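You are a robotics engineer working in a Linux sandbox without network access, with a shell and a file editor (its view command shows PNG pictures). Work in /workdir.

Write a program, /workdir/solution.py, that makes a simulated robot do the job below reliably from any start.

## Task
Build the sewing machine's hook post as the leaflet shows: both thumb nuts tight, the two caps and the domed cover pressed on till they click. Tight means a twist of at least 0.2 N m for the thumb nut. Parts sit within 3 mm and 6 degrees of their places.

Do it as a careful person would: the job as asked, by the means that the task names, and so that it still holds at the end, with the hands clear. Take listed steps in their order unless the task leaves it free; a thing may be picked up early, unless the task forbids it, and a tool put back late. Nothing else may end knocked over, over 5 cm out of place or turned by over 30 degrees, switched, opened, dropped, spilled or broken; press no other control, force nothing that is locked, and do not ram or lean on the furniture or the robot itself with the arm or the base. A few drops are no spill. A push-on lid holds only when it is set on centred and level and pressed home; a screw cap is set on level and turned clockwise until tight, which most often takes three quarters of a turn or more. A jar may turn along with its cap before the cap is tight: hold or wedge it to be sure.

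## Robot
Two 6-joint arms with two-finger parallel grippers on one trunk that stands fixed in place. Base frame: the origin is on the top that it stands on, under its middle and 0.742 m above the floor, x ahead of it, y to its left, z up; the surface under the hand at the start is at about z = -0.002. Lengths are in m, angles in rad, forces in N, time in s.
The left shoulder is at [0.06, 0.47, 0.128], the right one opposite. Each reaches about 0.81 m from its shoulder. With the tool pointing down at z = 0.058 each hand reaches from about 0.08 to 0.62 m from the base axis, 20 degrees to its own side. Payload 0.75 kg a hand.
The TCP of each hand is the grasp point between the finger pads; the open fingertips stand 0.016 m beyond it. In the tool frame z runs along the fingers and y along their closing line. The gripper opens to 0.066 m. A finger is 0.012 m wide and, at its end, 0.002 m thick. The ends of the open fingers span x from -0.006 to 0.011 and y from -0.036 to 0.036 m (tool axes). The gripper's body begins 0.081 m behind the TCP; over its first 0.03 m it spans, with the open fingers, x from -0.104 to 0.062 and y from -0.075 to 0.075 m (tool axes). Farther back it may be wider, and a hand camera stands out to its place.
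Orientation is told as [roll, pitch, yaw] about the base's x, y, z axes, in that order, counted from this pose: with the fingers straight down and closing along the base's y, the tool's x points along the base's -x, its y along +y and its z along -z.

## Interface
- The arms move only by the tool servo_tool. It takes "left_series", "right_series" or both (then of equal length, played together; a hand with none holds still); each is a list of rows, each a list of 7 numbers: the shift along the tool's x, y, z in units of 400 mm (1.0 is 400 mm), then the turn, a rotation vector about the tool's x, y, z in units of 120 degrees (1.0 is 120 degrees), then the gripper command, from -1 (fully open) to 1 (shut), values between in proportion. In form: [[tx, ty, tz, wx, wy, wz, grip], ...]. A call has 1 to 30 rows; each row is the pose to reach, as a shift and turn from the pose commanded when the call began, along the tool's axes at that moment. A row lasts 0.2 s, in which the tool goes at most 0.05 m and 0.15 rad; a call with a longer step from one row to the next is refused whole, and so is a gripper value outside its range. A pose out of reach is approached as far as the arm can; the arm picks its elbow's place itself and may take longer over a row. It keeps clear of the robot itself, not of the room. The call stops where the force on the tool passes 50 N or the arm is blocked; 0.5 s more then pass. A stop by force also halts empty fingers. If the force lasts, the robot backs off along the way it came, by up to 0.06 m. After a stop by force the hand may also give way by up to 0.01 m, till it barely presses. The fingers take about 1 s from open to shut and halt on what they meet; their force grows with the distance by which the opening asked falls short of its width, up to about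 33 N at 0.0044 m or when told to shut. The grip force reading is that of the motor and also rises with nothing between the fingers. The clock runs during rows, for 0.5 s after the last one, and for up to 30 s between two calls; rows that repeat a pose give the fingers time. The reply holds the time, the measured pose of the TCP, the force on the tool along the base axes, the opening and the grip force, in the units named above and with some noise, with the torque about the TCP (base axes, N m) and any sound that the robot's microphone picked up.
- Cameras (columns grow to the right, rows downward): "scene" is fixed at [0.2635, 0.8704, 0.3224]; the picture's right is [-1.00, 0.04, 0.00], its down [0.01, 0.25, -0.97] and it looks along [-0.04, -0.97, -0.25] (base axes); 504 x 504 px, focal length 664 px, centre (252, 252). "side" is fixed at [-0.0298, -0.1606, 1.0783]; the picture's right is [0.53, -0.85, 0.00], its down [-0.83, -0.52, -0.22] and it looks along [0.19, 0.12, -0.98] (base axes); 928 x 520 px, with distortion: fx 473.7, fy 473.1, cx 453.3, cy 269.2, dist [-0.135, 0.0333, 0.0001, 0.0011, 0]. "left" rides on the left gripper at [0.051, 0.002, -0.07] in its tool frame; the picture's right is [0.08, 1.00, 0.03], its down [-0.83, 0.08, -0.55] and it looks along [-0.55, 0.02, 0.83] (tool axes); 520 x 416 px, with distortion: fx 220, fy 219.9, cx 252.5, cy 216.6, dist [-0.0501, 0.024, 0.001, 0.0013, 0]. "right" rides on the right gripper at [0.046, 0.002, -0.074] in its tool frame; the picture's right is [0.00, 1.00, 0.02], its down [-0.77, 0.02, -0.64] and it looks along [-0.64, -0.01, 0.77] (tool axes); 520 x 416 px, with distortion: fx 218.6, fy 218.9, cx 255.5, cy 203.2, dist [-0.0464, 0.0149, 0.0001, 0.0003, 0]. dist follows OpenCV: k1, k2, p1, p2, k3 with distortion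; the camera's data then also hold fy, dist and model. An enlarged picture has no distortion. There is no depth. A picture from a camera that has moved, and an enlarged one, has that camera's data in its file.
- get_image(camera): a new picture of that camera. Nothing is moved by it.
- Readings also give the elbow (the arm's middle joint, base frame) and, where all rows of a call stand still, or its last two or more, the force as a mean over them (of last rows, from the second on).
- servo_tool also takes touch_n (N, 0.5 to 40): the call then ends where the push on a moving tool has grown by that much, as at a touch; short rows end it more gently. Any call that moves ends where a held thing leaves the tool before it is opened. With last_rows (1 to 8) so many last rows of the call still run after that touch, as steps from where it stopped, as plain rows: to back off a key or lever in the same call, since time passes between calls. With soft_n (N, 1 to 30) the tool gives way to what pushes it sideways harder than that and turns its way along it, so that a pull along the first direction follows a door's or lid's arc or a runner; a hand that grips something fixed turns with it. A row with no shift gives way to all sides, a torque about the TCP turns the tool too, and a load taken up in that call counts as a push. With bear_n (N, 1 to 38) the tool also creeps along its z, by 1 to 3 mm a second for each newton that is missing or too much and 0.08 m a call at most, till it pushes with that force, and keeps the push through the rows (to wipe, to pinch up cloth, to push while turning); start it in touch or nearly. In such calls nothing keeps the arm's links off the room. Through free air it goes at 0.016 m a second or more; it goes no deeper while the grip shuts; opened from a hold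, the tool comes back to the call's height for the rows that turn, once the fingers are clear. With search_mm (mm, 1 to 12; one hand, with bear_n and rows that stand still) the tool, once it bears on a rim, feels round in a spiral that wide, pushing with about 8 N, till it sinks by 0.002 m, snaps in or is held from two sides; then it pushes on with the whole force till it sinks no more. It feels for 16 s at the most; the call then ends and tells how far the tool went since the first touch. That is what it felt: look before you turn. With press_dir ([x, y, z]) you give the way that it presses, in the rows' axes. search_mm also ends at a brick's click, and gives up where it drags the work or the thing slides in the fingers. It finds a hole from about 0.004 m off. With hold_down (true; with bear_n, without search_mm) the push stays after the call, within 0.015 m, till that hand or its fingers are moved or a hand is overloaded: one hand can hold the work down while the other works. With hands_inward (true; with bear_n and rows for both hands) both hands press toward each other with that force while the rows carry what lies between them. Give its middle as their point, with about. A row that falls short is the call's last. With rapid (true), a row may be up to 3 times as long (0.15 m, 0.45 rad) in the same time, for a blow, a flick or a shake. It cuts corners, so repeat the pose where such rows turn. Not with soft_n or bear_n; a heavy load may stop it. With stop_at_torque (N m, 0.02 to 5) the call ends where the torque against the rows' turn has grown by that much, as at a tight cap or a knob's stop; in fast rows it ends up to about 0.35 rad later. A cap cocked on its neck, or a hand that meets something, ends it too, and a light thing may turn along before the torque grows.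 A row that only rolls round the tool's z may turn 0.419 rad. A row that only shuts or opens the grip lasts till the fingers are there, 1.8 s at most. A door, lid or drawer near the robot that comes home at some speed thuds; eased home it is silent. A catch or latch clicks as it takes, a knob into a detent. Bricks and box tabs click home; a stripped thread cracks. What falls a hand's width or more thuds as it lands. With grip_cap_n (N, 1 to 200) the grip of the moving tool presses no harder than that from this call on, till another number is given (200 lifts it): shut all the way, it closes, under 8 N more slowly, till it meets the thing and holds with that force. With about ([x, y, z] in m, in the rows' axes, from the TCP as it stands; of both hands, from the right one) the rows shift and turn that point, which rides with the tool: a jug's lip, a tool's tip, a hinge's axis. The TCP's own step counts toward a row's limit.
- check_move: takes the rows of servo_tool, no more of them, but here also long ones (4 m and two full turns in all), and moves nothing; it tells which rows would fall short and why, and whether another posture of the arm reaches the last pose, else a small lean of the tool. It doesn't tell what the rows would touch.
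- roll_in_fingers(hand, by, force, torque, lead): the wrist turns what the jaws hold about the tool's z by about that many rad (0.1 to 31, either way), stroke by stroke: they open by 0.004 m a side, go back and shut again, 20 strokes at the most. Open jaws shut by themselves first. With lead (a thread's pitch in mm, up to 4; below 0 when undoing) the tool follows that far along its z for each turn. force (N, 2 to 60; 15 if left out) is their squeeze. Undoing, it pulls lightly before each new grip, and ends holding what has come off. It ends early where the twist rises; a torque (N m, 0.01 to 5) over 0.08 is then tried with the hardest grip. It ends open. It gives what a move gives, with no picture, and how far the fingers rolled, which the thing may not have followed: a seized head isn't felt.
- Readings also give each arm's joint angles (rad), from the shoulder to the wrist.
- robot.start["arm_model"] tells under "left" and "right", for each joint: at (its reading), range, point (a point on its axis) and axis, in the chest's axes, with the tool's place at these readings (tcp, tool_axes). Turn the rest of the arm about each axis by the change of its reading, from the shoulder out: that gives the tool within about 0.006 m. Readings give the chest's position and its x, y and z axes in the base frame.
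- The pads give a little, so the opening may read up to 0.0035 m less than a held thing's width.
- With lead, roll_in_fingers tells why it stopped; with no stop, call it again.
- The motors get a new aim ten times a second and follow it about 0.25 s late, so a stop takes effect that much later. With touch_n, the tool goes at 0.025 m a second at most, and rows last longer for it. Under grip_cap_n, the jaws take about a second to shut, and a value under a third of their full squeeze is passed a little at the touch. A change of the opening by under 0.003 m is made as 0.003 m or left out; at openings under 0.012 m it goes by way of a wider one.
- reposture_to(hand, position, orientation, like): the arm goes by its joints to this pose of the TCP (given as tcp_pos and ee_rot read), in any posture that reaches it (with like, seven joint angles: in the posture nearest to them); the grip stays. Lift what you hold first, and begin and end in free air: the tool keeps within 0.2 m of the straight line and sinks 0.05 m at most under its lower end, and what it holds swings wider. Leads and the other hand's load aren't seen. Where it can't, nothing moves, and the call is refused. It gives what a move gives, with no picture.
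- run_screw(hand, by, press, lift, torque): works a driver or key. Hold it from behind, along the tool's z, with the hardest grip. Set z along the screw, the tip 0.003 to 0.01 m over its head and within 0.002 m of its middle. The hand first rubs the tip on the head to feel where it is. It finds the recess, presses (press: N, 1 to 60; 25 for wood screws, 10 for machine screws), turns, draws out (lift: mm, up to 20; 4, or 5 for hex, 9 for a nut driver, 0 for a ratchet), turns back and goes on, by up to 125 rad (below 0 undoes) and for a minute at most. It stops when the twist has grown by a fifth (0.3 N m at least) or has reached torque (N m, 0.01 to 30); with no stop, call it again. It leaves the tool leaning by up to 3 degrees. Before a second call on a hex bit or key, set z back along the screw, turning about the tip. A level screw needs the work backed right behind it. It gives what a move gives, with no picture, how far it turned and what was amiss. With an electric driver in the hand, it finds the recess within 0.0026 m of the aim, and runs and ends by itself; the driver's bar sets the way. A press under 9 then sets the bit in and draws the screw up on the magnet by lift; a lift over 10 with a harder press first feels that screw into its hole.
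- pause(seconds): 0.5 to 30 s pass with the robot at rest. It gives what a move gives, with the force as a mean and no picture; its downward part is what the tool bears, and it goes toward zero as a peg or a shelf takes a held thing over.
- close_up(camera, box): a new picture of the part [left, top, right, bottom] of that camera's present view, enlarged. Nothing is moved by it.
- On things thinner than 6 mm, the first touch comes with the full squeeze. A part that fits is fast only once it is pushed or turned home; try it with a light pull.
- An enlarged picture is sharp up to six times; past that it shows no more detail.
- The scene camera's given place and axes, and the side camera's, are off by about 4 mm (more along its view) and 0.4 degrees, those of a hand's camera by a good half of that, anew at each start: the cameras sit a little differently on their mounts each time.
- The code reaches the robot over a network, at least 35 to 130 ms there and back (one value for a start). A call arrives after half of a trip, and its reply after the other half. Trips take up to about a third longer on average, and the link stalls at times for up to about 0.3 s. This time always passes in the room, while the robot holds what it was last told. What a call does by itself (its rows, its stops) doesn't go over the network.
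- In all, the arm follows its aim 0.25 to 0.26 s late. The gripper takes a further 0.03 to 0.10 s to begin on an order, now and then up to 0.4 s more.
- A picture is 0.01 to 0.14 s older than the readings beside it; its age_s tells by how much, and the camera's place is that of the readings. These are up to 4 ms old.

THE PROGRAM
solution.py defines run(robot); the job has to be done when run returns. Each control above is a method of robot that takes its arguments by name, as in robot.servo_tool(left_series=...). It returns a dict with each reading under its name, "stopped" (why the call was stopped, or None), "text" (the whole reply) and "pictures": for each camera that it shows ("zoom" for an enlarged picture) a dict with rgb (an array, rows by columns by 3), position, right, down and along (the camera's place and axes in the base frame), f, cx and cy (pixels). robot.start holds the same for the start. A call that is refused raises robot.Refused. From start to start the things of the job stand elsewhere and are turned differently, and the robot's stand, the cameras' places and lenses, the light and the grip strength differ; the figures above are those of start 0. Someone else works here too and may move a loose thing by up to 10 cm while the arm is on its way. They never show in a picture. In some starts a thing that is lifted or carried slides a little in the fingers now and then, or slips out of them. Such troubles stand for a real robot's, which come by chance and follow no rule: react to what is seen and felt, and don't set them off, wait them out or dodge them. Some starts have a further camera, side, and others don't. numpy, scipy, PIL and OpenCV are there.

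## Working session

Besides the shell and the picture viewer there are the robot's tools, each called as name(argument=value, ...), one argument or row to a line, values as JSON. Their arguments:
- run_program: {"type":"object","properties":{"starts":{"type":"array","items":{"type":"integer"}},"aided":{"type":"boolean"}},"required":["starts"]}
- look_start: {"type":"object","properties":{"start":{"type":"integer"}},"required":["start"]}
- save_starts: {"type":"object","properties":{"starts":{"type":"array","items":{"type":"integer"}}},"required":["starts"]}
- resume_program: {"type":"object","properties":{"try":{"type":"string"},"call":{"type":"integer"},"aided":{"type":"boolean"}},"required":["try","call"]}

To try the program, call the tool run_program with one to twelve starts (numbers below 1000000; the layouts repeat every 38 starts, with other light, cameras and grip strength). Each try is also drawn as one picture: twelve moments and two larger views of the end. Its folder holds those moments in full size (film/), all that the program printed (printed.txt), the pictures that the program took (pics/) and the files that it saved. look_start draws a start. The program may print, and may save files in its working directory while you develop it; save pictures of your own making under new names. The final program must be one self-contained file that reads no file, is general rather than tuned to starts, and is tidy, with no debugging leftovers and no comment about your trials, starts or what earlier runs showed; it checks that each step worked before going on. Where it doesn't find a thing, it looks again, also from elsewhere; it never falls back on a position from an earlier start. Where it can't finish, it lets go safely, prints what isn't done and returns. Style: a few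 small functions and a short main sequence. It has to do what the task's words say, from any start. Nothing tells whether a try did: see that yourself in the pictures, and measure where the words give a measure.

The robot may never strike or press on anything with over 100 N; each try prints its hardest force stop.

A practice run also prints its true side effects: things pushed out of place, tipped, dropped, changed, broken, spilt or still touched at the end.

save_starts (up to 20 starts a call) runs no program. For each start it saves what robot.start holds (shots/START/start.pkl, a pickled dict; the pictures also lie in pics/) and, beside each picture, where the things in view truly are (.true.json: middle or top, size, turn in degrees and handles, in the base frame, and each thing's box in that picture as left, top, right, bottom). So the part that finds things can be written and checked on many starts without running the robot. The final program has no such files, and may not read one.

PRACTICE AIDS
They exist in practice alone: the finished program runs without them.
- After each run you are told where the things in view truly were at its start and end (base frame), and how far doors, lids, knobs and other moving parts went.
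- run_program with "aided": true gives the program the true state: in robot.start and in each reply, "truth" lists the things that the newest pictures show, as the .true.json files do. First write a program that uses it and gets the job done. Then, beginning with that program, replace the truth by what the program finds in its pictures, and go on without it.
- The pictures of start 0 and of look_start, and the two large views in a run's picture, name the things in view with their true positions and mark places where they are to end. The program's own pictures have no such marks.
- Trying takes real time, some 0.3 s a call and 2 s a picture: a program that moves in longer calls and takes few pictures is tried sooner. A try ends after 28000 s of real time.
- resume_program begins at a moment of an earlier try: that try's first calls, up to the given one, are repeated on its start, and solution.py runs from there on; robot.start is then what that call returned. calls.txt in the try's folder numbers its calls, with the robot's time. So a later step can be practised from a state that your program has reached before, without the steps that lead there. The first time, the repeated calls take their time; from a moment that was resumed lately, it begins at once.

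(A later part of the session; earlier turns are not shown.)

```bash
cd /workdir && cat dev/src/h_survey.py dev/src/j_plan.py
```

```text
# ---------------------------------------------------------------- finding the parts

ROUND = ["bush", "long shaft", "short shaft", "nut", "bearing", "hook", "bobbin", "bobbin cap", "wheel", "dome"]
LARGE = ["column", "long shaft", "short shaft", "shaft block", "head plate", "wheel block"]
TINTS = {"nut": (-1.35, -0.05), "bobbin cap": (-1.05, -0.05), "short shaft": (-1.45, 0.05), "long shaft": (-0.1, 0.1),
         "head plate": (-0.35, -0.35), "bush": (-0.6, 0.95), "bearing": (-0.4, 0.45), "wheel": (-0.85, 1.2),
         "shaft block": (-0.4, 0.55), "wheel block": (-0.45, 0.65)}
UPRIGHT, LYING, ON_SIDE, OVERTURNED = (0, 0, 0), (0, 90, 0), (90, 0, 0), (0, 180, 0)
IN_BLOCK = {"long shaft": (UPRIGHT, 6), "short shaft": (UPRIGHT, 6), "wheel": (LYING, 6.3)}
RESTS = {"bush": [UPRIGHT, (0, 78.4, 0), OVERTURNED], "long shaft": [(0, 94.1, 0)], "short shaft": [(0, 94.8, 0)],
         "column": [UPRIGHT, ON_SIDE], "nut": [UPRIGHT, LYING, OVERTURNED], "head plate": [UPRIGHT, ON_SIDE, (-90, 0, 0)],
         "bearing": [UPRIGHT, LYING], "hook": [UPRIGHT, LYING], "bobbin": [UPRIGHT, LYING], "bobbin cap": [UPRIGHT, LYING],
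         "wheel": [UPRIGHT, LYING], "needle cap": [UPRIGHT, LYING, ON_SIDE], "dome": [LYING, UPRIGHT, OVERTURNED]}


def table_spots(bench):
    """Points all over the bare table."""
    spots = carry(bench.origin, list(itertools.product(np.arange(-0.6, 0.61, 0.03), np.arange(-0.39, 0.37, 0.03), [0.01])))
    return spots[np.minimum(TRUNK.distance(spots, 0.01), LEAFLET.moved(bench.origin @ pose(0.18 * Y)).distance(spots, 0.01)) > 0]


def sharpness(eye, spots):
    """How well, from 0 to 1, things at the spots can be told from an eye."""
    sight = eye - spots
    return np.clip((0.65 - norm(sight, axis=-1)) / 0.2, 0, 1) * np.clip((unit(sight)[..., 2] - 0.45) / 0.25, 0, 1)


def overview(bench, spots, worth, earlier):
    """A wide picture, from a new place, that shows most of the spots by their worth."""
    options = []
    for arm, other in bench.arms, bench.arms[::-1]:
        fingers, stands = both_fingers(FINGER, WIDE - 12 * MM), sum(bench.screens(), other.bulk(hand=home(other)))
        for hand in vantages(bench, arm, bench.random.choice(spots, 600, p=worth / worth.sum()), 0.24, 0.44, 35 * DEG)[:90]:
            eye, (x, y, z) = carry(hand, arm.mount[:3, 3]), carry(inv(hand @ arm.mount), spots).T
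            gains = worth * (abs(x) < 1.05 * z) * (abs(y) < 0.8 * z) * sharpness(eye, spots) * np.sqrt(abs(z) / norm([x, y, z], axis=0))
            clear = (stands + fingers.moved(hand) + arm.bulk(False, hand)).thickness(spots[gains > 0], eye) < MM
            novelty = min([1, *(norm(eye - view.eye) / 0.12 for view in earlier[-8:])])
            options.append((gains[gains > 0] @ clear * novelty * (0.8 if parked(arm) else 1), arm, hand))
    if not options:
        raise Trouble("there is nowhere to look from")
    _, arm, hand = max(options, key=lambda option: option[0])
    take_turn(bench, arm)
    travel(bench, arm, hand)
    view = arm.look_around()
    view.screens += [other.bulk(other is not arm).moved(inv(view.camera)) for other in bench.arms]
    return view


def find_leaflet(bench, views):
    """The leaflet's bulk: its front and sides are the outermost long edges behind the plate."""
    def outermost(starts, run):
        points = carry(bench.origin, starts[:, None] + np.linspace(0, 1, 40)[:, None] * run).reshape(-1, 3)
        scores = np.zeros(len(starts))
        for view in views:
            seen, strength = view.shows(points, [TRUNK]), np.zeros(len(points))
            if seen.any():
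                pixels, along, _ = view.strokes(points[seen], bench.origin[:3, :3] @ run / 40)
                strength[seen] = view.crossings(pixels, along, 3)[1].max(1)
            scores = np.maximum(scores, strength.reshape(-1, 40).sum(1) / (seen.reshape(-1, 40).sum(1) + 10))
        return starts[(scores > 0.5).argmax()]

    front = outermost(np.linspace([-0.14, 0.135, 0], [-0.14, 0.21, 0], 38), 0.28 * X)[1]
    slope = np.array([0, 0.205, 0.283])
    ends = [outermost(np.linspace([0.28 * s, front, 0], [0.14 * s, front, 0], 70), 0.6 * slope) for s in (-1, 1)]
    return bulk_of(carry(bench.origin, [end + step for end in ends for step in (-0.01 * Z, slope, slope * Y)]))


def rests(bench, name, tilt, lift=0, count=None):
    """Poses of a thing on the table, with its middle over the base frame's origin, turned every way."""
    rest = pose(turn=np.array(tilt) * DEG)
    corners = carry(rest, bench.shape(name).corners)
    low, high = corners.min(0), corners.max(0)
    rest[:3, 3] = *-(low + high)[:2] / 2, bench.level + lift * MM * bench.scale - low[2]
    count = 1 if name in ROUND and abs(rest[2, 2]) > 0.99 else count or int(12 + 260 * (high - low)[:2].max())
    return [pose(turn=Z * 2 * np.pi * k / count) @ rest for k in range(count)]


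def likely_rests(bench, name, fallen):
    """How a thing is laid out and, if it may have fallen, how else it can lie."""
    ways = [IN_BLOCK[name]] if name in IN_BLOCK else []
    ways += [(tilt, 0) for tilt in RESTS.get(name, [UPRIGHT])]
    return [rest for way in (ways if fallen else ways[:1]) for rest in rests(bench, name, *way)]


def busy_pixels(bench, view, known):
    """Pixels, on a coarse grid, with edges where the table should be bare."""
    strength = cv2.dilate(edge_map(view, 3).max(0), np.ones((5, 5)))
    pixels = np.argwhere(strength[2::5, 2::5] > 0.6)[:, ::-1] * 15 + 7
    rays = np.c_[(pixels - view.centre) / view.f, np.ones(len(pixels))] @ view.camera[:3, :3].T
    points = view.eye + rays * (bench.level + 5 * MM - view.eye[2]) / np.minimum(rays[:, 2:], -0.01)
    x, y, _ = carry(inv(bench.origin), points).T
    bare = (abs(x) < 0.62) & (abs(y + 0.02) < 0.39) & (sharpness(view.eye, points) > 0)
    for shift in np.array([X, -X, Y, -Y]) * 6 * MM:
        bare[bare] = view.shows(points[bare] + shift, known)
    return pixels[bare]


def fit_on_table(view, shape, guess, others=(), blur=4, doubt=spread([5, 5, 2], [0.5, 0.5, 5])):
    """A fit whose doubt is told along the base frame's axes."""
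    upright = pose(turn=guess[:3, :3])
    match = fit([view], shape.moved(upright), pose(guess[:3, 3]), doubt, others, blur)
    match.pose = match.pose @ upright
    return match


def likeness(view, thing):
    """How well, from 0 to 1, a thing's lightness and redness against the table agree with its kind."""
    inner = view.project(thing.body.edges[:, 0] - MM * thing.body.edges[:, 2:].sum(1))
    outer = view.project(thing.pose[:3, 3] + turns(Z, np.arange(60)) @ X * np.linspace(0.04, 0.1, 60)[:, None])
    own, around = (cv2.remap(view.tone, p[None].astype(np.float32), None, cv2.INTER_LINEAR)[0] + 5 for p in (inner, outer))
    ratio = np.log(np.median(own, axis=0) / np.percentile(around, 70, axis=0))
    light, red = TINTS.get(thing.name, (-0.15, 0))
    thing.tint = ratio.mean(), ratio[0] - ratio[2]  #D
    return np.exp(-((ratio.mean() - light) / 0.8) ** 4 - ((ratio[0] - ratio[2] - red) / (0.25 + 0.3 * max(red, 0))) ** 4)


def judge(view, guess, screens, blur):
    """How much a picture speaks for (above 0) or against a thing near a guess, with what length of edge, and the thing as seen."""
    match = fit_on_table(view, guess.shape, guess.pose, [MATS, *screens], blur)
    thing = replace(guess, pose=match.pose)
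    merit = match.quality * min(likeness(view, thing) + 0.5, 1) - (0.66 if thing.name == "bobbin cap" else 0.5)
    thing.q = match.quality  #D
    return merit * (view.shows(thing.body.edges[::5, 0] + 8 * MM * Z, screens).mean() > 0.6), match.length, thing


def candidates(bench, view, name, pixels, screens, fallen):
    """What the picture says of the most likely things of one kind around the pixels."""
    shape, guesses, tried = bench.shape(name), [], []
    slack = 5 if np.ptp(shape.corners, axis=0)[:2].max() > 0.1 else 3
    cells = (np.unique(pixels // (30 * slack), axis=0) + 0.5) * 30 * slack
    for rest in likely_rests(bench, name, fallen):
        middle = carry(rest, shape.edges[:, 0].mean(0))
        guesses += [pose(view.hit(cell, middle) - middle) @ rest for cell in cells]
    for _, guess in sweep(view, shape, guesses, 19 * slack, slack, keep=40):
        if len(tried) < 16 and sum(norm((guess - other)[:3, 3]) < 15 * MM for other in tried) < 2:
            tried.append(guess)
            yield judge(view, Thing(name, shape, guess), screens, 1.5 * slack)


def spot_things(bench, view, names, fallen):
    """The things that best explain one wide picture, the large ones first, and what those suggest."""
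    things = []
    for group in [n for n in LARGE if n in names], [n for n in SHAPES if n in names and n not in LARGE]:
        screens = bench.screens() + [t.body for t in things]
        pixels = busy_pixels(bench, view, screens)
        claims = [claim for name in group for claim in candidates(bench, view, name, pixels, screens, name in fallen)]
        for merit, _, thing in sorted(claims, key=lambda claim: -(claim[0] + 0.05) * claim[1]):
            wanted = sum(t.name == thing.name for t in things) <= names.count(thing.name)
            if merit > 0 and wanted and not any(map(thing.overlaps, bench.known + things)):
                things.append(thing)
    slot, shafts = pose(19 * MM * bench.scale * Z, 90 * DEG * Y), ["long shaft", "short shaft"]
    return (things + [Thing(name, bench.shape(name), t.pose) for t in things if t.name in shafts for name in shafts]
            + [Thing("wheel", bench.shape("wheel"), t.pose @ slot) for t in bench.known + things if t.name == "wheel block"])


def vote(bench, view, hunch):
    """How much a picture speaks for a hunch that came from another one, and the thing as it shows there."""
    if sharpness(view.eye, hunch.middle) < 0.1 or not view.inside(view.project(hunch.middle)):
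        return 0, hunch
    screens = bench.screens([t for t in bench.loose if t.overlaps(hunch)])
    guesses = [nudge(hunch.pose, np.r_[0, 0, 0, Z * a * DEG]) for a in (0, -6, 6)]
    guess = sweep(view, hunch.shape, guesses, 10 * MM * view.f / norm(view.eye - hunch.middle), 3)[0][1]
    merit, _, seen = judge(view, replace(hunch, pose=guess), screens, 4.5)
    return max(merit, -0.08), seen


def poll(bench, hunches, views):
    """Let each picture that has not yet done so vote on each hunch."""
    for index, view in enumerate(views):
        for hunch, votes in hunches.items():
            if len(votes) == index:
                votes.append(vote(bench, view, hunch))


def settle_on(bench, sought, hunches):
    """Take for each thing that is sought the best hunch that two pictures support and nothing else claims."""
    for thing in sought:
        thing.astray = True
    for hunch, votes in sorted(hunches.items(), key=lambda item: (item[0].name not in LARGE, -sum(v[0] for v in item[1]))):
        merits, seen = np.array([v[0] for v in votes]), max(votes, key=lambda v: v[0])[1]
        free = not any(map(seen.overlaps, bench.known)) and sum(map(seen.matches, bench.mirages)) < 2
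        if free and merits.sum() > 0.18 and (merits > 0).sum() > 1:
            for thing in [t for t in sought if t.astray and t.name == hunch.name][:1]:
                thing.pose, thing.rise, thing.astray, thing.stuck = seen.pose, seen.rise, False, False


def survey(bench):
    """Look over the table until each thing that is astray has been found."""
    def around(things, width):
        return sum(np.exp(-(norm(spots[:, :2] - t.middle[:2], axis=1) / width) ** 2) for t in things)

    sought, spots, views, hunches = [t for t in bench.loose if t.astray], table_spots(bench), [], {}
    looks, first, bench.unseen = np.zeros(len(spots)), bench.leaflet is None, [HEADROOM]
    likely = around(sought[:1], 0.39 if first else 0.22) + 0.01
    while names := [t.name for t in sought if t.astray]:
        if len(views) == 24:
            raise Trouble("not found: " + ", ".join(names))
        hints = [h for h, votes in hunches.items() if h.name in names and sum(v[0] for v in votes) > 0]
        views.append(overview(bench, spots, likely * 0.2 ** looks + 10 * around(hints, 0.045) * 0.3 ** looks, views))
        bench.leaflet = find_leaflet(bench, views[:10]) if first else bench.leaflet
        for thing in spot_things(bench, views[-1], names, [t.name for t in sought if t.handled or len(views) > 9]):
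            if not any(map(thing.matches, hunches)):
                hunches[thing] = []
        poll(bench, hunches, views)
        settle_on(bench, sought, hunches)
        looks += views[-1].shows(spots, bench.screens()) * sharpness(views[-1].eye, spots)
        DBG.pano(bench, views[-1], len(views), [t.name for t in sought if t.astray], hunches)  #D
    bench.unseen = []


# ---------------------------------------------------------------- choosing grasps

LEANS = np.arange(-90, 91, 15) * DEG
PAD, TIP = np.array([[3, 0, 12], [3, 0, 16]]) * MM
PRESS_SPAN, FIRM, TIGHT = 15 * MM, 30, 0.2


@dataclass
class Hold:
    """Where the fingers take a part (mm): across what width, how far down, how deep, and how they are turned."""
    width: float
    lowest: float
    depth: float = 4
    turn: tuple = UPRIGHT
    awkward: float = 0

    def grips(self, scale):
        """Hand poses in the part's frame, leaning about the closing line."""
        for lean in LEANS:
            height = self.lowest * scale + self.depth * np.cos(lean) + 5 * abs(np.sin(lean))
            yield (pose(turn=np.array(self.turn) * DEG) @ pose(Z * height * MM, turns(Y, lean) @ DOWN)
                   @ pose(np.array([-3, 0, self.depth - 16]) * MM))


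def alike(count, middle=None):
    """The turns that leave a part as it is; with a middle height, it may also be turned over."""
    over = [] if middle is None else [pose(2 * middle * MM * Z, X * np.pi)]
    return np.array([pose(turn=Z * 2 * np.pi * k / count) @ flip for flip in [np.eye(4), *over] for k in range(count)])


HANDLING = {
    "bush": (alike(24), [Hold(23, 20), Hold(16, -12, 4, OVERTURNED, 1)]),
    "long shaft": (alike(24), [Hold(10, 132, 10), Hold(10, 80, 3, awkward=2)]),
    "short shaft": (alike(24), [Hold(10, 114, 10), Hold(10, 70, 3, awkward=2)]),
    "column": (alike(2), [Hold(42, 92, 12)]),
    "nut": (alike(24), [Hold(27, 11, 8), Hold(18, -10, 4, OVERTURNED, 1)]),
    "head plate": (alike(1), [Hold(42, 8), Hold(42, 8, turn=(0, 0, 180))]),
    "bearing": (alike(24), [Hold(22, 2)]),
    "hook": (alike(24), [Hold(32, 4, 6)]),
    "bobbin": (alike(24), [Hold(25, 5)]),
    "bobbin cap": (alike(24), [Hold(27, 2)]),
    "wheel": (alike(24, 0), [Hold(6, 1, turn=ON_SIDE), Hold(26, -1.5, awkward=2)]),
    "needle cap": (alike(2), [Hold(36, 3, 5), Hold(26, 3, 5, turn=(0, 0, 90))]),
    "dome": (alike(24), [Hold(41.6, 21, 9), Hold(41.6, -25, 9, OVERTURNED, 1)]),
}


@dataclass
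class Place:
    """Where a part rests, how far it must rise to come free, and how far it may drop into it."""
    pose: np.ndarray
    rise: float = 25 * MM
    drop: float = 0.0
    gate: float = 0.0
    push: float = 3.0
    host: Thing = None


HOVER = 20 * MM


def effort(bench, arm, thing, place, grips, width):
    """How awkward each grip is at a place, for each way round of the part; infinite where it cannot be done."""
    hands = place.pose @ HANDLING[thing.name][0][:, None] @ grips
    joints = arm.solve(np.array([raised(hands, h) for h in np.linspace(place.drop, place.rise + HOVER, 3)]))
    ease = arm.ease(joints).min(0) - np.maximum(abs(np.diff(joints, axis=0)).max((0, -1)) - 0.6, 0)
    fair, result = (ease > 0) & (hands[..., 2, 2] < 0.1), np.full(ease.shape, np.inf)
    if fair.any():
        hands, joints = hands[fair], joints[:, fair]
        room = gaps(arm, joints, bench.obstacles(None, [thing]), width + 10 * MM).min(0)
        sight = unit(carry(hands, arm.mount[:3, 3]) - carry(hands, PAD))
        from_trunk = clearance(arm, joints - arm.error(joints), [NO_GO]).min(0)
        cost = (np.exp(-ease[fair] / 0.15) + 1.5 * (1 + hands[:, 2, 2]) + np.exp(-room[:, 12:] / (4 * MM)).sum(1) / 1.5
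                + 3 * np.exp(-from_trunk / (12 * MM)) + 0.5 * np.exp((sight[:, 2] - 1) / 0.04)
                + 3 * np.exp((arm.limits[0, 2] - joints[0, :, 2]) / 0.3))
        for letdown in bench.letdowns:
            cost += 2 * np.exp(-norm((hands - letdown) * [1, 1, 1, 10], axis=(1, 2)) ** 2)
        result[fair] = np.where(room.min(1) > 0.2 * MM, cost, np.inf)
    return result


def plan(bench, thing, goal):
    """The arm, its pose and the width with which to take a thing, and the place to bring it to next."""
    ways, holds = HANDLING[thing.name]
    choices = [(arm, np.array(list(hold.grips(bench.scale))), hold.width * MM * bench.scale)
               for arm in bench.arms for hold in holds]

    def efforts(place):
        return np.array([effort(bench, arm, thing, place, *rest) for arm, *rest in choices])

    first = efforts(Place(thing.pose, thing.rise)) + [[[hold.awkward]] for hold in holds * 2]
    places, table, onward = [goal], np.array([efforts(goal).min(1)]), np.zeros(1)
    if (first.min(1) + table).min() > 4:
        places += free_places(bench, thing)
        table = np.array([efforts(place).min(1) + (place.host is None) * (1 - abs(place.pose[2, 2])) for place in places])
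        hops, onward = (table[:, None] + table).min((2, 3)) + 1, np.r_[0, [np.inf] * (len(places) - 1)]
        for _ in range(3):
            onward = np.minimum(onward, (hops + onward).min(1))
    total = first.min(1) + table + onward[:, None, None]
    where, choice, lean = np.unravel_index(total.argmin(), total.shape)
    DBG.log('plan', thing.name, total.min(), 'via', where, choices[choice][0].side, choice, 'lean', LEANS[lean] / DEG)  #D
    if np.isinf(total.min()):
        bench.mirages.append(replace(thing))
        raise Lost(thing, "seems to lie where no hand can take it")
    arm, grips, width = choices[choice]
    return arm, thing.pose @ ways[first[choice, :, lean].argmin()] @ grips[lean], width, places[where]


def free_places(bench, thing):
    """Places on the bare table where a thing can be put down and taken anew."""
    others, poses = bench.obstacles(None, [thing])[1:], []
    spots = np.array([(x, y, bench.level + 8 * MM) for x in np.arange(0.1, 0.5, 0.02) for y in np.arange(-0.3, 0.31, 0.02)])
    room = np.min([shape.distance(spots, 0.12) for shape in others], axis=0) - 0.1 * abs(spots[:, 1])
    for _ in range(3):
        spot = spots[room.argmax()]
        room[norm(spots - spot, axis=1) < 0.12] = -1
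        poses += [pose(spot * [1, 1, 0]) @ rest for tilt in RESTS[thing.name] for rest in rests(bench, thing.name, tilt, count=10)]
    outline = thing.shape.balls()[:, :3]
    return [Place(p) for p in poses if min(other.distance(carry(p, outline), 1.0).min() for other in others) > 12 * MM]


def plan_stroke(bench, nut, place):
    """The arm, and its poses, for the longest easy clockwise swing around a nut."""
    grips, options = np.array(list(HANDLING["nut"][1][0].grips(bench.scale))), []
    hands = place.pose @ alike(24)[:, None] @ grips
    for arm in bench.arms:
        costs, joints = effort(bench, arm, nut, Place(place.pose, 10 * MM), grips, 35 * MM), arm.solve(hands)
        for first, count, lean in itertools.product(range(24), range(3, 11), range(len(grips))):
            run = (first - np.arange(count)) % 24, lean
            if abs(np.diff(joints[run], axis=0)).max() < 0.6:
                options.append((costs[run].max() + 40 / count, arm, hands[run]))
    cost, arm, hands = min(options, key=lambda option: option[0])
    DBG.log('stroke', cost, arm.side, len(hands), np.degrees(np.arccos(-hands[0, 2, 2])))  #D
    if np.isinf(cost):
        raise Trouble("no hand can turn the nut")
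    return arm, hands


def plan_press(bench, thing, place):
    """The arm, its pose with the fingertips on top of a part, and the point between the tips that bears on it."""
    top, span = pose(thing.shape.corners[:, 2].max() * Z, Z * np.pi / 2), PRESS_SPAN * bench.scale
    tips = TIP + np.outer(np.sign(LEANS[3:10].round(3)), -4.5 * MM * X)
    grips = np.array([top @ pose(turn=turns(Y, lean) @ DOWN) @ pose(-tip) for lean, tip in zip(LEANS[3:10], tips)])
    costs = np.array([effort(bench, arm, thing, Place(place.pose, 15 * MM), grips, span - 8 * MM) for arm in bench.arms])
    costs += abs(LEANS[3:10])
    if np.isinf(costs.min()):
        raise Trouble(f"no hand can press the {thing.name}")
    side, way, lean = np.unravel_index(costs.argmin(), costs.shape)
    DBG.log('plan press', costs.min(), side, LEANS[3 + lean] / DEG, 'tip z', [carry(grips[lean], TIP + x * X)[2] * 1e3 for x in (-.0045, .0045)], top[2, 3] * 1e3)  #D
    return bench.arms[side], place.pose @ HANDLING[thing.name][0][way] @ grips[lean], tips[lean]
```

```bash
cd /workdir && cat dev/src/a_head.py dev/src/c_parts.py dev/src/dbg.py; cat dev/sk dev/lg
```

```text
"""Builds the sewing machine's hook post with two arms and their hand cameras."""
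import itertools
from dataclasses import dataclass, replace
from functools import lru_cache
import resource, pickle, time, traceback  #D

import cv2
import numpy as np
from numpy.linalg import inv, norm
from scipy.optimize import least_squares
from scipy.spatial import ConvexHull
from scipy.spatial.transform import Rotation

MM, DEG = 1e-3, np.pi / 180
X, Y, Z = np.eye(3)
DOWN = np.diag([-1.0, 1, -1])


class Trouble(Exception):
    """A step did not work out."""


class Lost(Trouble):
    """A part is not where it was thought to be, and has to be looked for."""

    def __init__(self, thing, what):
        super().__init__(f"the {thing.name} {what}")
        thing.astray = True


# ---------------------------------------------------------------- poses

def pose(place=(0, 0, 0), turn=(0, 0, 0)):
    """A 4 x 4 pose from a place and a rotation vector or matrix."""
    turn, result = np.asarray(turn, float), np.eye(4)
    result[:3, :3] = turn if turn.ndim == 2 else cv2.Rodrigues(turn)[0]
    result[:3, 3] = place
    return result


def carry(by, points):
    """Points moved by one pose, or by each of a stack of poses."""
    points = np.asarray(points, float)
    shift = by[..., :3, 3] if points.ndim == 1 else by[..., None, :3, 3]
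    return points @ np.swapaxes(by[..., :3, :3], -1, -2) + shift


def gap(a, b):
    """The shift and the rotation vector that lead from pose b to pose a."""
    return np.r_[a[:3, 3] - b[:3, 3], Rotation.from_matrix(a[:3, :3] @ b[:3, :3].T).as_rotvec()]


def nudge(start, step):
    """A pose shifted and turned about its own origin; the reverse of gap."""
    return pose(start[:3, 3] + step[:3], pose(turn=step[3:])[:3, :3] @ start[:3, :3])


def raised(start, height):
    return pose(Z * height) @ start


def between(a, b, pace):
    """Poses that lead straight from a to b, a row apart."""
    step = gap(b, a)
    count = int(max(norm(step[:3]) / pace, norm(step[3:]) / 0.14)) + 1
    return [nudge(a, step * (k + 1) / count) for k in range(count)]


def unit(v):
    return v / np.maximum(norm(v, axis=-1, keepdims=True), 1e-12)


def swing(a, b):
    """The shortest rotation vector that takes direction a to direction b."""
    axis = np.cross(a, b)
    return unit(axis) * np.arctan2(norm(axis), a @ b)


def spread(shift_mm, turn_deg):
    """Six standard deviations of a pose."""
    return np.r_[np.broadcast_to(shift_mm, 3) * MM, np.broadcast_to(turn_deg, 3) * DEG]


# ---------------------------------------------------------------- the parts (mm, at nominal size)

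def shaft(length):
    return lathe((3, 0), (4.9, 2), (4.9, 24), (13.3, 24), (13.3, 34), (4.9, 34), (4.9, length - 2), (3, length), sides=32)


HUB = mark(lathe((2.9, 3), sides=16))
PLATE = (block((135, 45, 0), (135, 45, 7)).blank() + block((108, 38, 7), (108, 38, 29), cut=8)
         + (lathe((9, 29), (8.2, 28.3)).blank() + lathe((8.2, 28.3), (8.2, 10))).at((19, 0, 0), (-19, 0, 0))
         + lathe((3, 29), (3, 47.5), (2, 49.1), sides=24).at((82, 0, 0), (-82, 0, 0))
         + lathe((5.32, 7), (5.32, 11.1), sides=6).at(*itertools.product((122, -122), (28, -28), [0]))
         + mark(block((16.52, 3.74, 29))).at((28.44, -31.71, 0)))

SHAPES = {
    "plate": PLATE,
    "bush": lathe((7.1, 0), (7.95, 0.8), (7.95, 18), (11.5, 18), (11.5, 26.5), (11, 27), (6.2, 27), (5.15, 26), (5.15, 0)),
    "long shaft": shaft(154.5),
    "short shaft": shaft(136),
    "column": block((39, 21, 0), (39, 21, 115), (35.2, 17.2, 114.4), (35.2, 17.2, 0))
    + (block((29, 21, 0), (29, 21, 7.4)).at((68, 0, 0), (-68, 0, 0))
       + lathe((3.45, 7.4), (3.45, 0), sides=24).at((82, 0, 0), (-82, 0, 0))),
    "nut": lathe((9, 0), (9, 13), (13.3, 13), (13.3, 25), (3.3, 25), (3.3, 0)) + mark(lathe((3.3, 25))).at(*[(0, 0, 0)] * 2),
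    "head plate": block((34.8, 16.8, 0), (34.8, 16.8, 6)).blank() + block((40, 21, 6), (40, 21, 16), cut=2)
    + block((13, 18, 16), (13, 18, 30), (4.5, 14.6, 30), (3.5, 13.6, 29), (3.5, 13.6, 19)).at((-22, 0, 0))
    + lathe((16.3, 16), (16.3, 20), (12.2, 20), (11.4, 19.2), (11.4, 16), (5.6, 16), (5.6, 0)).at((19, 0, 0)),
    "bearing": lathe((11, 0), (11, 6.5), (10.5, 7), (6.05, 7), (5.25, 6.1), (5.25, 0))
    + mark(lathe((9.3, 7))) + mark(lathe((7.1, 7))),
    "hook": lathe((16, 0), (16, 15.6), (15.6, 16), (13.85, 16), (13.05, 15.2), (13.05, 11))
    + lathe((2.7, 11), (2.7, 26), (1.7, 27), sides=24) + seam(16, 11),
    "bobbin": lathe((12.5, 0), (12.5, 1.1), (11.9, 1.1), (11.9, 9.9), (12.5, 9.9), (12.4, 11), (3.4, 11), (3.4, 0)),
    "bobbin cap": lathe((13.5, 0), (13.5, 8)) + lathe((13.4, 8), (4, 9), sides=16).blank(),
    "wheel": lathe((12.7, -3), (12.7, 3)) + HUB + HUB.moved(pose(turn=X * np.pi)),
    "needle cap": block((13, 18, 0), (13, 18, 14.4), (3.95, 14, 14.4), (3.95, 14, 0))
    + mark(lathe((1.25, 14.4), sides=12)).at((8.5, 0, 0), (-8.5, 0, 0)),
    "dome": lathe((20.8, 0), (20.8, 40.1), (19, 45.5), (15.3, 49), (9.1, 51.5), (0.1, 52.5),
                  (0.1, 40), (17.1, 40), (17.1, 1.2), (18.35, 0)) + seam(20.8, 40.1),
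    "shaft block": block((75, 30, 0), (75, 30, 30)),
    "wheel block": block((30, 25, 0), (30, 25, 14), (3.8, 14, 14), (3.8, 14, 6)),
}

LEAFLET = loft([[(200, 0, 0), (200, 183, 0), (-200, 183, 0), (-200, 0, 0)],
                [(200, 178, 252), (200, 183, 252), (-200, 183, 252), (-200, 178, 252)]])
MATS = block((163, 111, -15), (163, 111, 1)).at((0, 470, 0), (0, -470, 0)).blank()
TRUNK = (block((100, 100, 0), (100, 100, 21), cut=55).at((60, 470, 0), (60, -470, 0))
         + lathe((72, 0), (72, 85), (55, 150), sides=12).at((60, 470, 0), (60, -470, 0))
         + block((70, 55, 0), (70, 55, 72)).at((-70, 470, 0), (-70, -470, 0))
         + lathe((57, -15), (57, 60), (45, 105), sides=16)
         + lathe((25, 80), (25, 800), sides=8).moved(pose([0.025, 0, 0], -20 * DEG * Y))).blank()
NO_GO = TRUNK + (lathe((116, 0), (116, 95), sides=24) + lathe((65, 92), (65, 230), sides=12)).at((60, 470, 0), (60, -470, 0)).blank()
HEADROOM = block((900, 900, -10), (900, 900, 170)).blank()
FINGERTIP = loft([[(15.4, 2.7, -20), (15.4, 16.4, -20), (-14.7, 19.5, -20), (-14.7, 3.3, -20)],
                  [(8, 0, 16), (8, 1.3, 16), (-2, 1.3, 16), (-2, 0, 16)]])
FINGERTIP.edges = FINGERTIP.edges[FINGERTIP.edges[:, 0, 2] > -15 * MM]
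FINGER = loft([[(28, 5, -55), (28, 28, -55), (-29, 28, -55), (-29, 5, -55)],
               [(28, 4, -40), (28, 27, -40), (-24, 27, -40), (-24, 4, -40)],
               [(18.5, 3, -30), (18.5, 24, -30), (-20, 24, -30), (-20, 3, -30)],
               [(8.7, -0.5, 16.5), (8.7, 2, 16.5), (-2.7, 2, 16.5), (-2.7, -0.5, 16.5)]]).blank()


def both_fingers(finger, opening):
    one = finger.moved(pose(Y * opening / 2))
    return one + one.moved(np.diag([1.0, -1, 1, 1]))


class _Debug:
    def __init__(s): s.t0=time.time(); s.n=0; s.seen={}; s.calls=0; s.data=[]; s.moves=[]; s.truth=None; s.sim=0; s.verbose=False
    def wrap(s,robot):
        np.set_printoptions(precision=2,suppress=True,linewidth=200)
        class W:
            start=robot.start; Refused=robot.Refused
            def __getattr__(w,name):
                def f(**k):
                    s.calls+=1; o=getattr(robot,name)(**k)
                    s.truth=o.get('truth') or s.truth; s.seen.update({(t['name'],tuple(t['centre'])):t for t in o.get('truth') or []}); s.sim=o.get('time_s',s.sim); return o
                return f
        s.truth=robot.start.get('truth'); s.robot=W(); s.f=open('log.txt','w'); return s.robot
    def log(s,*a):
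        print('[%d %.0fs %.0fr]'%(s.calls,s.sim,time.time()-s.t0),*[('%.4g'%x if isinstance(x,float) else x) for x in a],file=s.f,flush=True)
    def call(s,arm,n,opt):
        o=arm.reply; s.moves.append(dict(call=s.calls,side=arm.side,n=n,aim=arm.solve(arm.aim),q=arm.solve(arm.read),F=arm.force,T=o[arm.side+'_ft_torque'],fn=[f.name for f in traceback.extract_stack()][-5:-1])); extra=[l for l in o['text'].split('\n') if not l.startswith(('time_s','left_','right_','chest','left joints','right joints'))]
        if extra or s.verbose: s.log('   ',arm.side[0],n,opt or '',(arm.hand[:3,3]*1e3).round(1),'F',arm.force,'T',o[arm.side+'_ft_torque'],'w',arm.opening*1e3,o[arm.side+'_grip_force'],*extra)
    def pic(s,tag,view,shapes=(),others=()):
        cv2.imwrite('v%04d_%s.jpg'%(s.calls,tag.replace(' ','_')),overlay(view,list(shapes),others),[1,90])
    def keep(s,tag,view,**k):
        s.data.append(dict(tag=tag,call=s.calls,f=view.f,cx=view.centre[0]+.5,cy=view.centre[1]+.5,camera=view.camera,screens=[x.moved(view.camera).solids for x in view.screens],**k))
    def pano(s,bench,view,i,names,hunches):
        s.n+=1; cv2.imwrite('pano%d.png'%s.n,view.rgb[...,::-1]); s.keep('pano',view,i=s.n,known=[(t.name,t.pose) for t in bench.known],names=names,origin=bench.origin,scale=bench.scale,leaflet=bench.leaflet.solids,hunches=[(t.name,t.pose,[round(x[0],2) for x in v]) for t,v in hunches.items()]); pickle.dump(s.data.pop(),open('pano%d.pkl'%s.n,'wb')); s.log('pano',s.n,'missing',len(names),names if len(names)<5 else '')
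        if not names and s.truth:
            T=[(TRUE_NAMES.get(t['name']),np.array(t['centre'])) for t in s.seen.values()]
            s.log('SURVEY',i,[(t.name,round(d*1e3)) for t in bench.loose if not t.astray for d in [min([norm(c-t.middle) for n,c in T if n==t.name],default=0)] if d>.012])
    def dump(s):
        if s.truth:
            s.seen={}
            for cam in s.robot.start['pictures']:
                if cam in('scene','side'): s.robot.get_image(camera=cam)
            pickle.dump(list(s.seen.values()),open('end.pkl','wb'))
        s.log('END'); pickle.dump(s.data,open('data.pkl','wb')); pickle.dump(s.moves,open('moves.pkl','wb'))
    def where(s,name):
        if s.truth:
            s.seen={}
            for cam in 'scene','side','left','right':
                try: s.robot.get_image(camera=cam)
                except s.robot.Refused: pass
            s.log('WHERE',[(name,(np.array(t['centre'])*1e3).round().tolist(),t['tilt'],t['yaw']) for t in s.seen.values() if TRUE_NAMES.get(t['name'])==name])
    def absent(s,bench,step):
        p=step.place(bench); s.log('ABSENT'); offset(bench,Thing(step.name,bench.shape(step.name),p.pose),p)
    def shot(s,tag,P,k=6,cams=('scene','side')):
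        for cam in cams:
            p=s.robot.start['pictures'].get(cam)
            if p is None: continue
            d=np.array(P)-p['position']; x,y=d@p['right']/(d@p['along']),d@p['down']/(d@p['along']); r=x*x+y*y
            if 'dist' in p: m=1+p['dist'][0]*r+p['dist'][1]*r*r; x*=m; y*=m
            H,W=p['rgb'].shape[:2]; u=np.clip(x*p['f']+p['cx'],W/2/k,W-W/2/k); v=np.clip(y*p['f']+p['cy'],H/2/k,H-H/2/k)
            z=s.robot.close_up(camera=cam,box=[int(u-W/2/k),int(v-H/2/k),int(u+W/2/k),int(v+H/2/k)])['pictures']['zoom']
            im=z['rgb'][...,::-1]; c=max(0,(im.shape[1]-520)//2)
            cv2.imwrite('v%04d_%s_%s.jpg'%(s.calls,tag.replace(' ','_'),cam),(255*(im[:,c:c+520]/255.)**.7).astype(np.uint8),[1,90])
DBG=_Debug()
TRUE_NAMES={'flanged bush':'bush','short feed shaft':'short shaft','long hook shaft':'long shaft','post column':'column','head plate':'head plate','ball bearing':'bearing','rotary hook':'hook','green bobbin':'bobbin','feed wheel':'wheel','thumb nut':'nut','bobbin cap':'bobbin cap','needle plate cap':'needle cap','domed cover':'dome','shaft block':'shaft block','slotted block':'wheel block'}
def from_truth(bench,truth):
    T={}
    for t in truth:
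        n=TRUE_NAMES.get(t['name'])
        if n and 'block' not in n:
            sh=bench.shape(n); c=sh.corners; R=turns(Z,t['yaw']*DEG)@(turns(Y,np.pi/2) if n in('dome','wheel') else np.eye(3))
            bench.loose.append(Thing(n,sh,pose(t['centre']-R@(c.min(0)+c.max(0))/2,R))); T[n]=bench.loose[-1].pose
    a,b=T['long shaft'][:3,3],T['short shaft'][:3,3]
    bench.loose.append(Thing('shaft block',bench.shape('shaft block'),pose([*((a+b)/2)[:2],bench.level],Z*np.arctan2(*(a-b)[1::-1]))))
    bench.loose.append(Thing('wheel block',bench.shape('wheel block'),pose([*T['wheel'][:2,3],bench.level],T['wheel'][:3,:3]@turns(Y,-np.pi/2))))
    bench.unseen=[]
    c=[t for t in truth if t['name']=='post column'][0]; DBG.log('true scale',c['size'][0]/.194,'level',c['foot_top_z'][0])
def save_state(bench,k):
    th=lambda L:[(t.name,t.pose,t.seat,t.rise) for t in L]; DBG.log('STEP',k); DBG.log('mem',resource.getrusage(0).ru_maxrss//1024)
    pickle.dump(dict(k=k,calls=DBG.calls,scale=bench.scale,origin=bench.origin,built=th(bench.built),loose=th(bench.loose),leaflet=bench.leaflet and bench.leaflet.solids,
        arms=[{n:getattr(a,n) for n in('errors','mount','seen_mount','given_mount','shoulder','links','limits')}|dict(lens=dict(a.lens,rgb=a.lens['rgb'][...,:0])) for a in bench.arms]),open('state_%02d_%d.pkl'%(k,DBG.calls),'wb'))
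def load_state(robot,f):
    S=pickle.load(open(f,'rb')); bench=object.__new__(Bench); bench.arms=[]
    for side,d in zip(('left','right'),S['arms']):
        a=object.__new__(Arm); a.__dict__.update(d,robot=robot,side=side,clicked=False,fix=np.eye(4),jaws=WIDE,load=None,grasp=None); a.note(robot.start); a.aim=a.read; bench.arms.append(a)
    bench.__dict__.update(random=np.random.default_rng(0),scale=S['scale'],origin=S['origin'],leaflet=S['leaflet'] and Shape(np.zeros((0,4,3)),S['leaflet']),unseen=[],active=None,sightings=[],letdowns=[],mirages=[])
    bench.built,bench.loose=([Thing(n,bench.shape(n),*p) for n,*p in S[k]] for k in('built','loose')); DBG.calls=S['calls']
    return bench,S['k']
RESUME=None
#!/usr/bin/env python3
# sk RUN step [laststep]: compact story of steps
import sys,re
run=sys.argv[1]; a=int(sys.argv[2]); b=int(sys.argv[3]) if sys.argv[3:] else a; k=-1; out=''
num=lambda s:[float(x) for x in re.findall(r'-?\d+\.?\d*(?:e[-+]\d+)?',s)]
for l in open(f'/workdir/runs/{run}/log.txt'):
    m=re.match(r'\[(\d+) \S+ \S+\] +(\S+)(.*)',l)
    if not m: continue
    c,tag,r=m.groups()
    if tag=='STEP': k=int(r)
    if not a<=k<=b: continue
    v=num(r)
    if tag=='plan': out+=f'\n{c} plan{r}'
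    elif tag=='pre': out+=' pre%.2f'%v[0]
    elif tag=='gripped': out+=' w%.1f/%.1f'%(v[0],v[1])
    elif tag=='load' and (v[0]<.55 or abs(v[5])>30 or max(map(abs,v[1:4]))>1): out+=' L(%.2f x%.1f z%.1f r%d)'%(v[0],v[1],v[3],v[5])
    elif tag=='align' and (v[0]<.5 or max(map(abs,v[1:4]))>2): out+=' A(%.2f %.1f,%.1f,%.1f)'%tuple(v[:4])
    elif tag=='sink': out+=' %.1f:%d'%(-v[2],v[8])+('(%.0f,%.0f)'%(v[0],v[1]) if abs(complex(v[0],v[1]))>1.6 else '')
    elif tag=='left': out+=' =%.1f @%s\n     '%(v[0],c)
    elif tag=='CHECK': out+=' C(%.2f %.1f)'%(v[0],v[4])
    elif tag=='TROUBLE': out+=f' !!{c}'+r.split('[')[0]
    elif tag in('heard','pressed','SURVEY','pick','WHERE','ABSENT'): out+=f' <{tag}{r[:100]}>'
    elif 'stopped' in r and 'torque grew' not in r: out+=' <'+r[r.index('stopped'):][:80]+'>'
    elif 'reach' in r: out+=' <'+r[r.index('(row'):][:60]+'>'
print(out)
#!/bin/bash
# lg RUN from to [grep]
awk -v a=$2 -v b=$3 '{n=substr($1,2)+0; if(n>=a&&n<=b)print}' /workdir/runs/$1/log.txt | grep -E "${4:-.}" | sed -E 's/^\[([0-9]+) [0-9]+s [0-9]+r\]/\1/; s/(\.[0-9])[0-9]([] ])/\1\2/g; s/\[ +/[/g' | tr -s ' ' | cut -c1-${W:-200}
```

```bash
cd /workdir && dev/sk 031_start4 5 6 | cut -c1-600; echo ----; dev/sk 031_start14 8 10 | cut -c1-700; echo ---; dev/lg 031_start6 100 140 | cut -c1-330 | tail -14; ls runs/031_start14 | grep -v pano | tail -32 | tr '\n' ' '
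```

```text
420 plan nut 0.8672 via 0 right 2 lean -15 pre0.58 pre0.60 w27.5/28.9 16.8:1 13.5:1(2,-1) 12.2:2 9.3:1 7.8:7 7.7:13 =7.5 @449
      C(0.56 7.8) C(0.58 7.6) C(0.61 6.5) C(0.65 5.3) C(0.64 3.8) C(0.62 2.5) C(0.62 1.1) C(0.62 1.1) A(0.79 0.1,2.0,1.0) C(0.62 1.2)
625 plan nut 0.5433 via 0 left 0 lean -15 pre0.58 pre0.57 w27.9/28.9 <heard : thud> <stopped in row 6 (left hand): the held thing left the tool; the commanded pose i> !!641 the nut has slipped out of the fingers  <WHERE [('nut', [181.0, 168.0, 7.0], 71, 90.0), ('nut', [266.0, -136.0, 46.0], 0, 25.0), ('nut', [184.0, 1> !!947 not found: nut  <WHERE [('nut', [187.0, 166.0, 7.0], 71, 134.0), ('nut', [266.0, -136.0, 46.0], 0, 25.0)]>
----

867 plan bearing 1.365 via 0 right 1 lean -30 pre0.84 pre0.86 w20.4/21.4 L(0.89 x-0.8 z1.1 r-20) 18.7:0 14.3:2 12.2:3 10.6:6 9.3:7 6.6:7 4.3:7 2.4:5 2.5:11 2.4:10 2.1:13 =2.4 @901
      C(0.90 2.6)
905 plan press 1.195 0 -15 tip z [np.float64(9.128848309465525), np.float64(6.799476903542836)] 6.799 A(0.61 -0.2,-2.2,-0.4) C(0.88 3.1) 7.2:2 3.6:2 2.8:1 2.4:5 2.4:5 2.2:4 1.1:4 0.7:7 0.7:17 0.7:21 0.8:26 0.8:32 1.0:26 1.0:37 1.0:39 0.9:47(0,-2) <pressed False 14.4> C(0.87 0.9)
938 plan hook 3.643 via 0 right 1 lean -15 pre0.84 pre0.84 w30.3/31.1 9.9:2 7.7:3 6.2:-1 5.8:2 -0.2:1 -0.3:5 -0.3:6 -0.4:-2(0,2) -0.5:2 -0.6:15 =-0.2 @990
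      C(0.78 -0.2)
994 plan bobbin 0.9457 via 0 left 0 lean -30 pre0.71 pre0.77 w22.6/24.3 A(0.58 -0.8,-2.1,0.9) 18.2:3 15.4:3 13.3:3 10.0:3 6.0:3 2.6:2 2.0:4 0.1:7 -0.1:8(-1,2) -0.1:9(-1,2) -0.4:12 A(0.73 0.1,-2.4,0.4) =0.1 @1027
      A(0.37 -0.2,-1.9,0.0) C(0.20 -0.4) C(0.20 1.4) C(0.20 0.6) A(0.58 -0.4,-2.4,-0.1) C(0.18 0.1) !!1040 the bobbin is not in its place  <WHERE [('bobbin', [334.0, 35.0, 172.0], 18, 49.0)]> <SURVEY 3 [('bobbin', 186)]>
1083 plan bobbin inf via 0 left 0 lean -90 !!1083 the bobbin seems to lie where no hand can take it  <WHERE [('bobbin', [334.0, 35.0, 172.0], 18, 49.0)]> !!1382 not found: bobbin  <WHERE [('bobbin', [334.0, 35.0, 172.0], 18, 49.0)]>
---
106 pano 5 missing 3 ['head plate', 'needle cap', 'dome']
120 pano 6 missing 1 ['dome']
121 r 12 [-106.4 -379.8 564.7] F [0.4 -0.7 -6.1] T [0.06, 0.19, 0.0] w 66.1 0 right hand out of reach, approached as far as the arm can: row 11 (row 11: joint 1 at its end (1 is at the shoulder); shor
122 r 27 [-53.7 -318.1 752.6] F [1.4 -0.8 -5.1] T [-0.16, -0.15, -0.1] w 66.1 0.1 right hand out of reach, approached as far as the arm can: row 18 (row 18: joint 1 at its end (1 is at the shoulder); 
123 r 13 [58.1 -319.1 776.4] F [-0.8 -0.1 5.7] T [-0.05, -0.03, -0.0] w 66.1 0.1 right hand out of reach, approached as far as the arm can: row 4 (row 4: joint 1 at its end (1 is at the shoulder); sho
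124 r 14 [166.6 -286.2 703.3] F [0.2 -0.6 8.8] T [0.21, 0.03, 0.1] w 66.1 0 right hand out of reach, approached as far as the arm can: row 5 (row 5: joint 1 at its end (1 is at the shoulder); short by
125 r 14 [241.4 -288.1 611.7] F [1.2 -1.5 6.4] T [0.19, -0.01, 0.1] w 66.1 0.1 right hand out of reach, approached as far as the arm can: row 4 (row 4: joint 1 at its end (1 is at the shoulder); short
126 r 17 [275.9 -304.9 541. ] F [0.9 0.2 6.8] T [0.19, -0.04, 0.0] w 66.1 0.1 right hand out of reach, approached as far as the arm can: row 3 (row 3: joint 1 at its end (1 is at the shoulder); short 
128 END
v0870_pre.jpg v0872_pre.jpg v0879_load.jpg v0881_load.jpg v0886_load.jpg v0901_load.jpg v0905_check.jpg v0910_check.jpg v0938_check.jpg v0945_pre.jpg v0948_pre.jpg v0962_load.jpg v0964_load.jpg v0968_load.jpg v0990_load.jpg v0994_check.jpg v0998_pre.jpg v1000_pre.jpg v1006_load.jpg v1009_load.jpg v1013_load.jpg v1027_load.jpg v1031_check.jpg v1034_check.jpg v1036_check.jpg v1038_check.jpg v1041_trouble_scene.jpg v1042_trouble_side.jpg v1084_trouble_scene.jpg v1085_trouble_side.jpg v1383_trouble_scene.jpg v1384_trouble_side.jpg 
```

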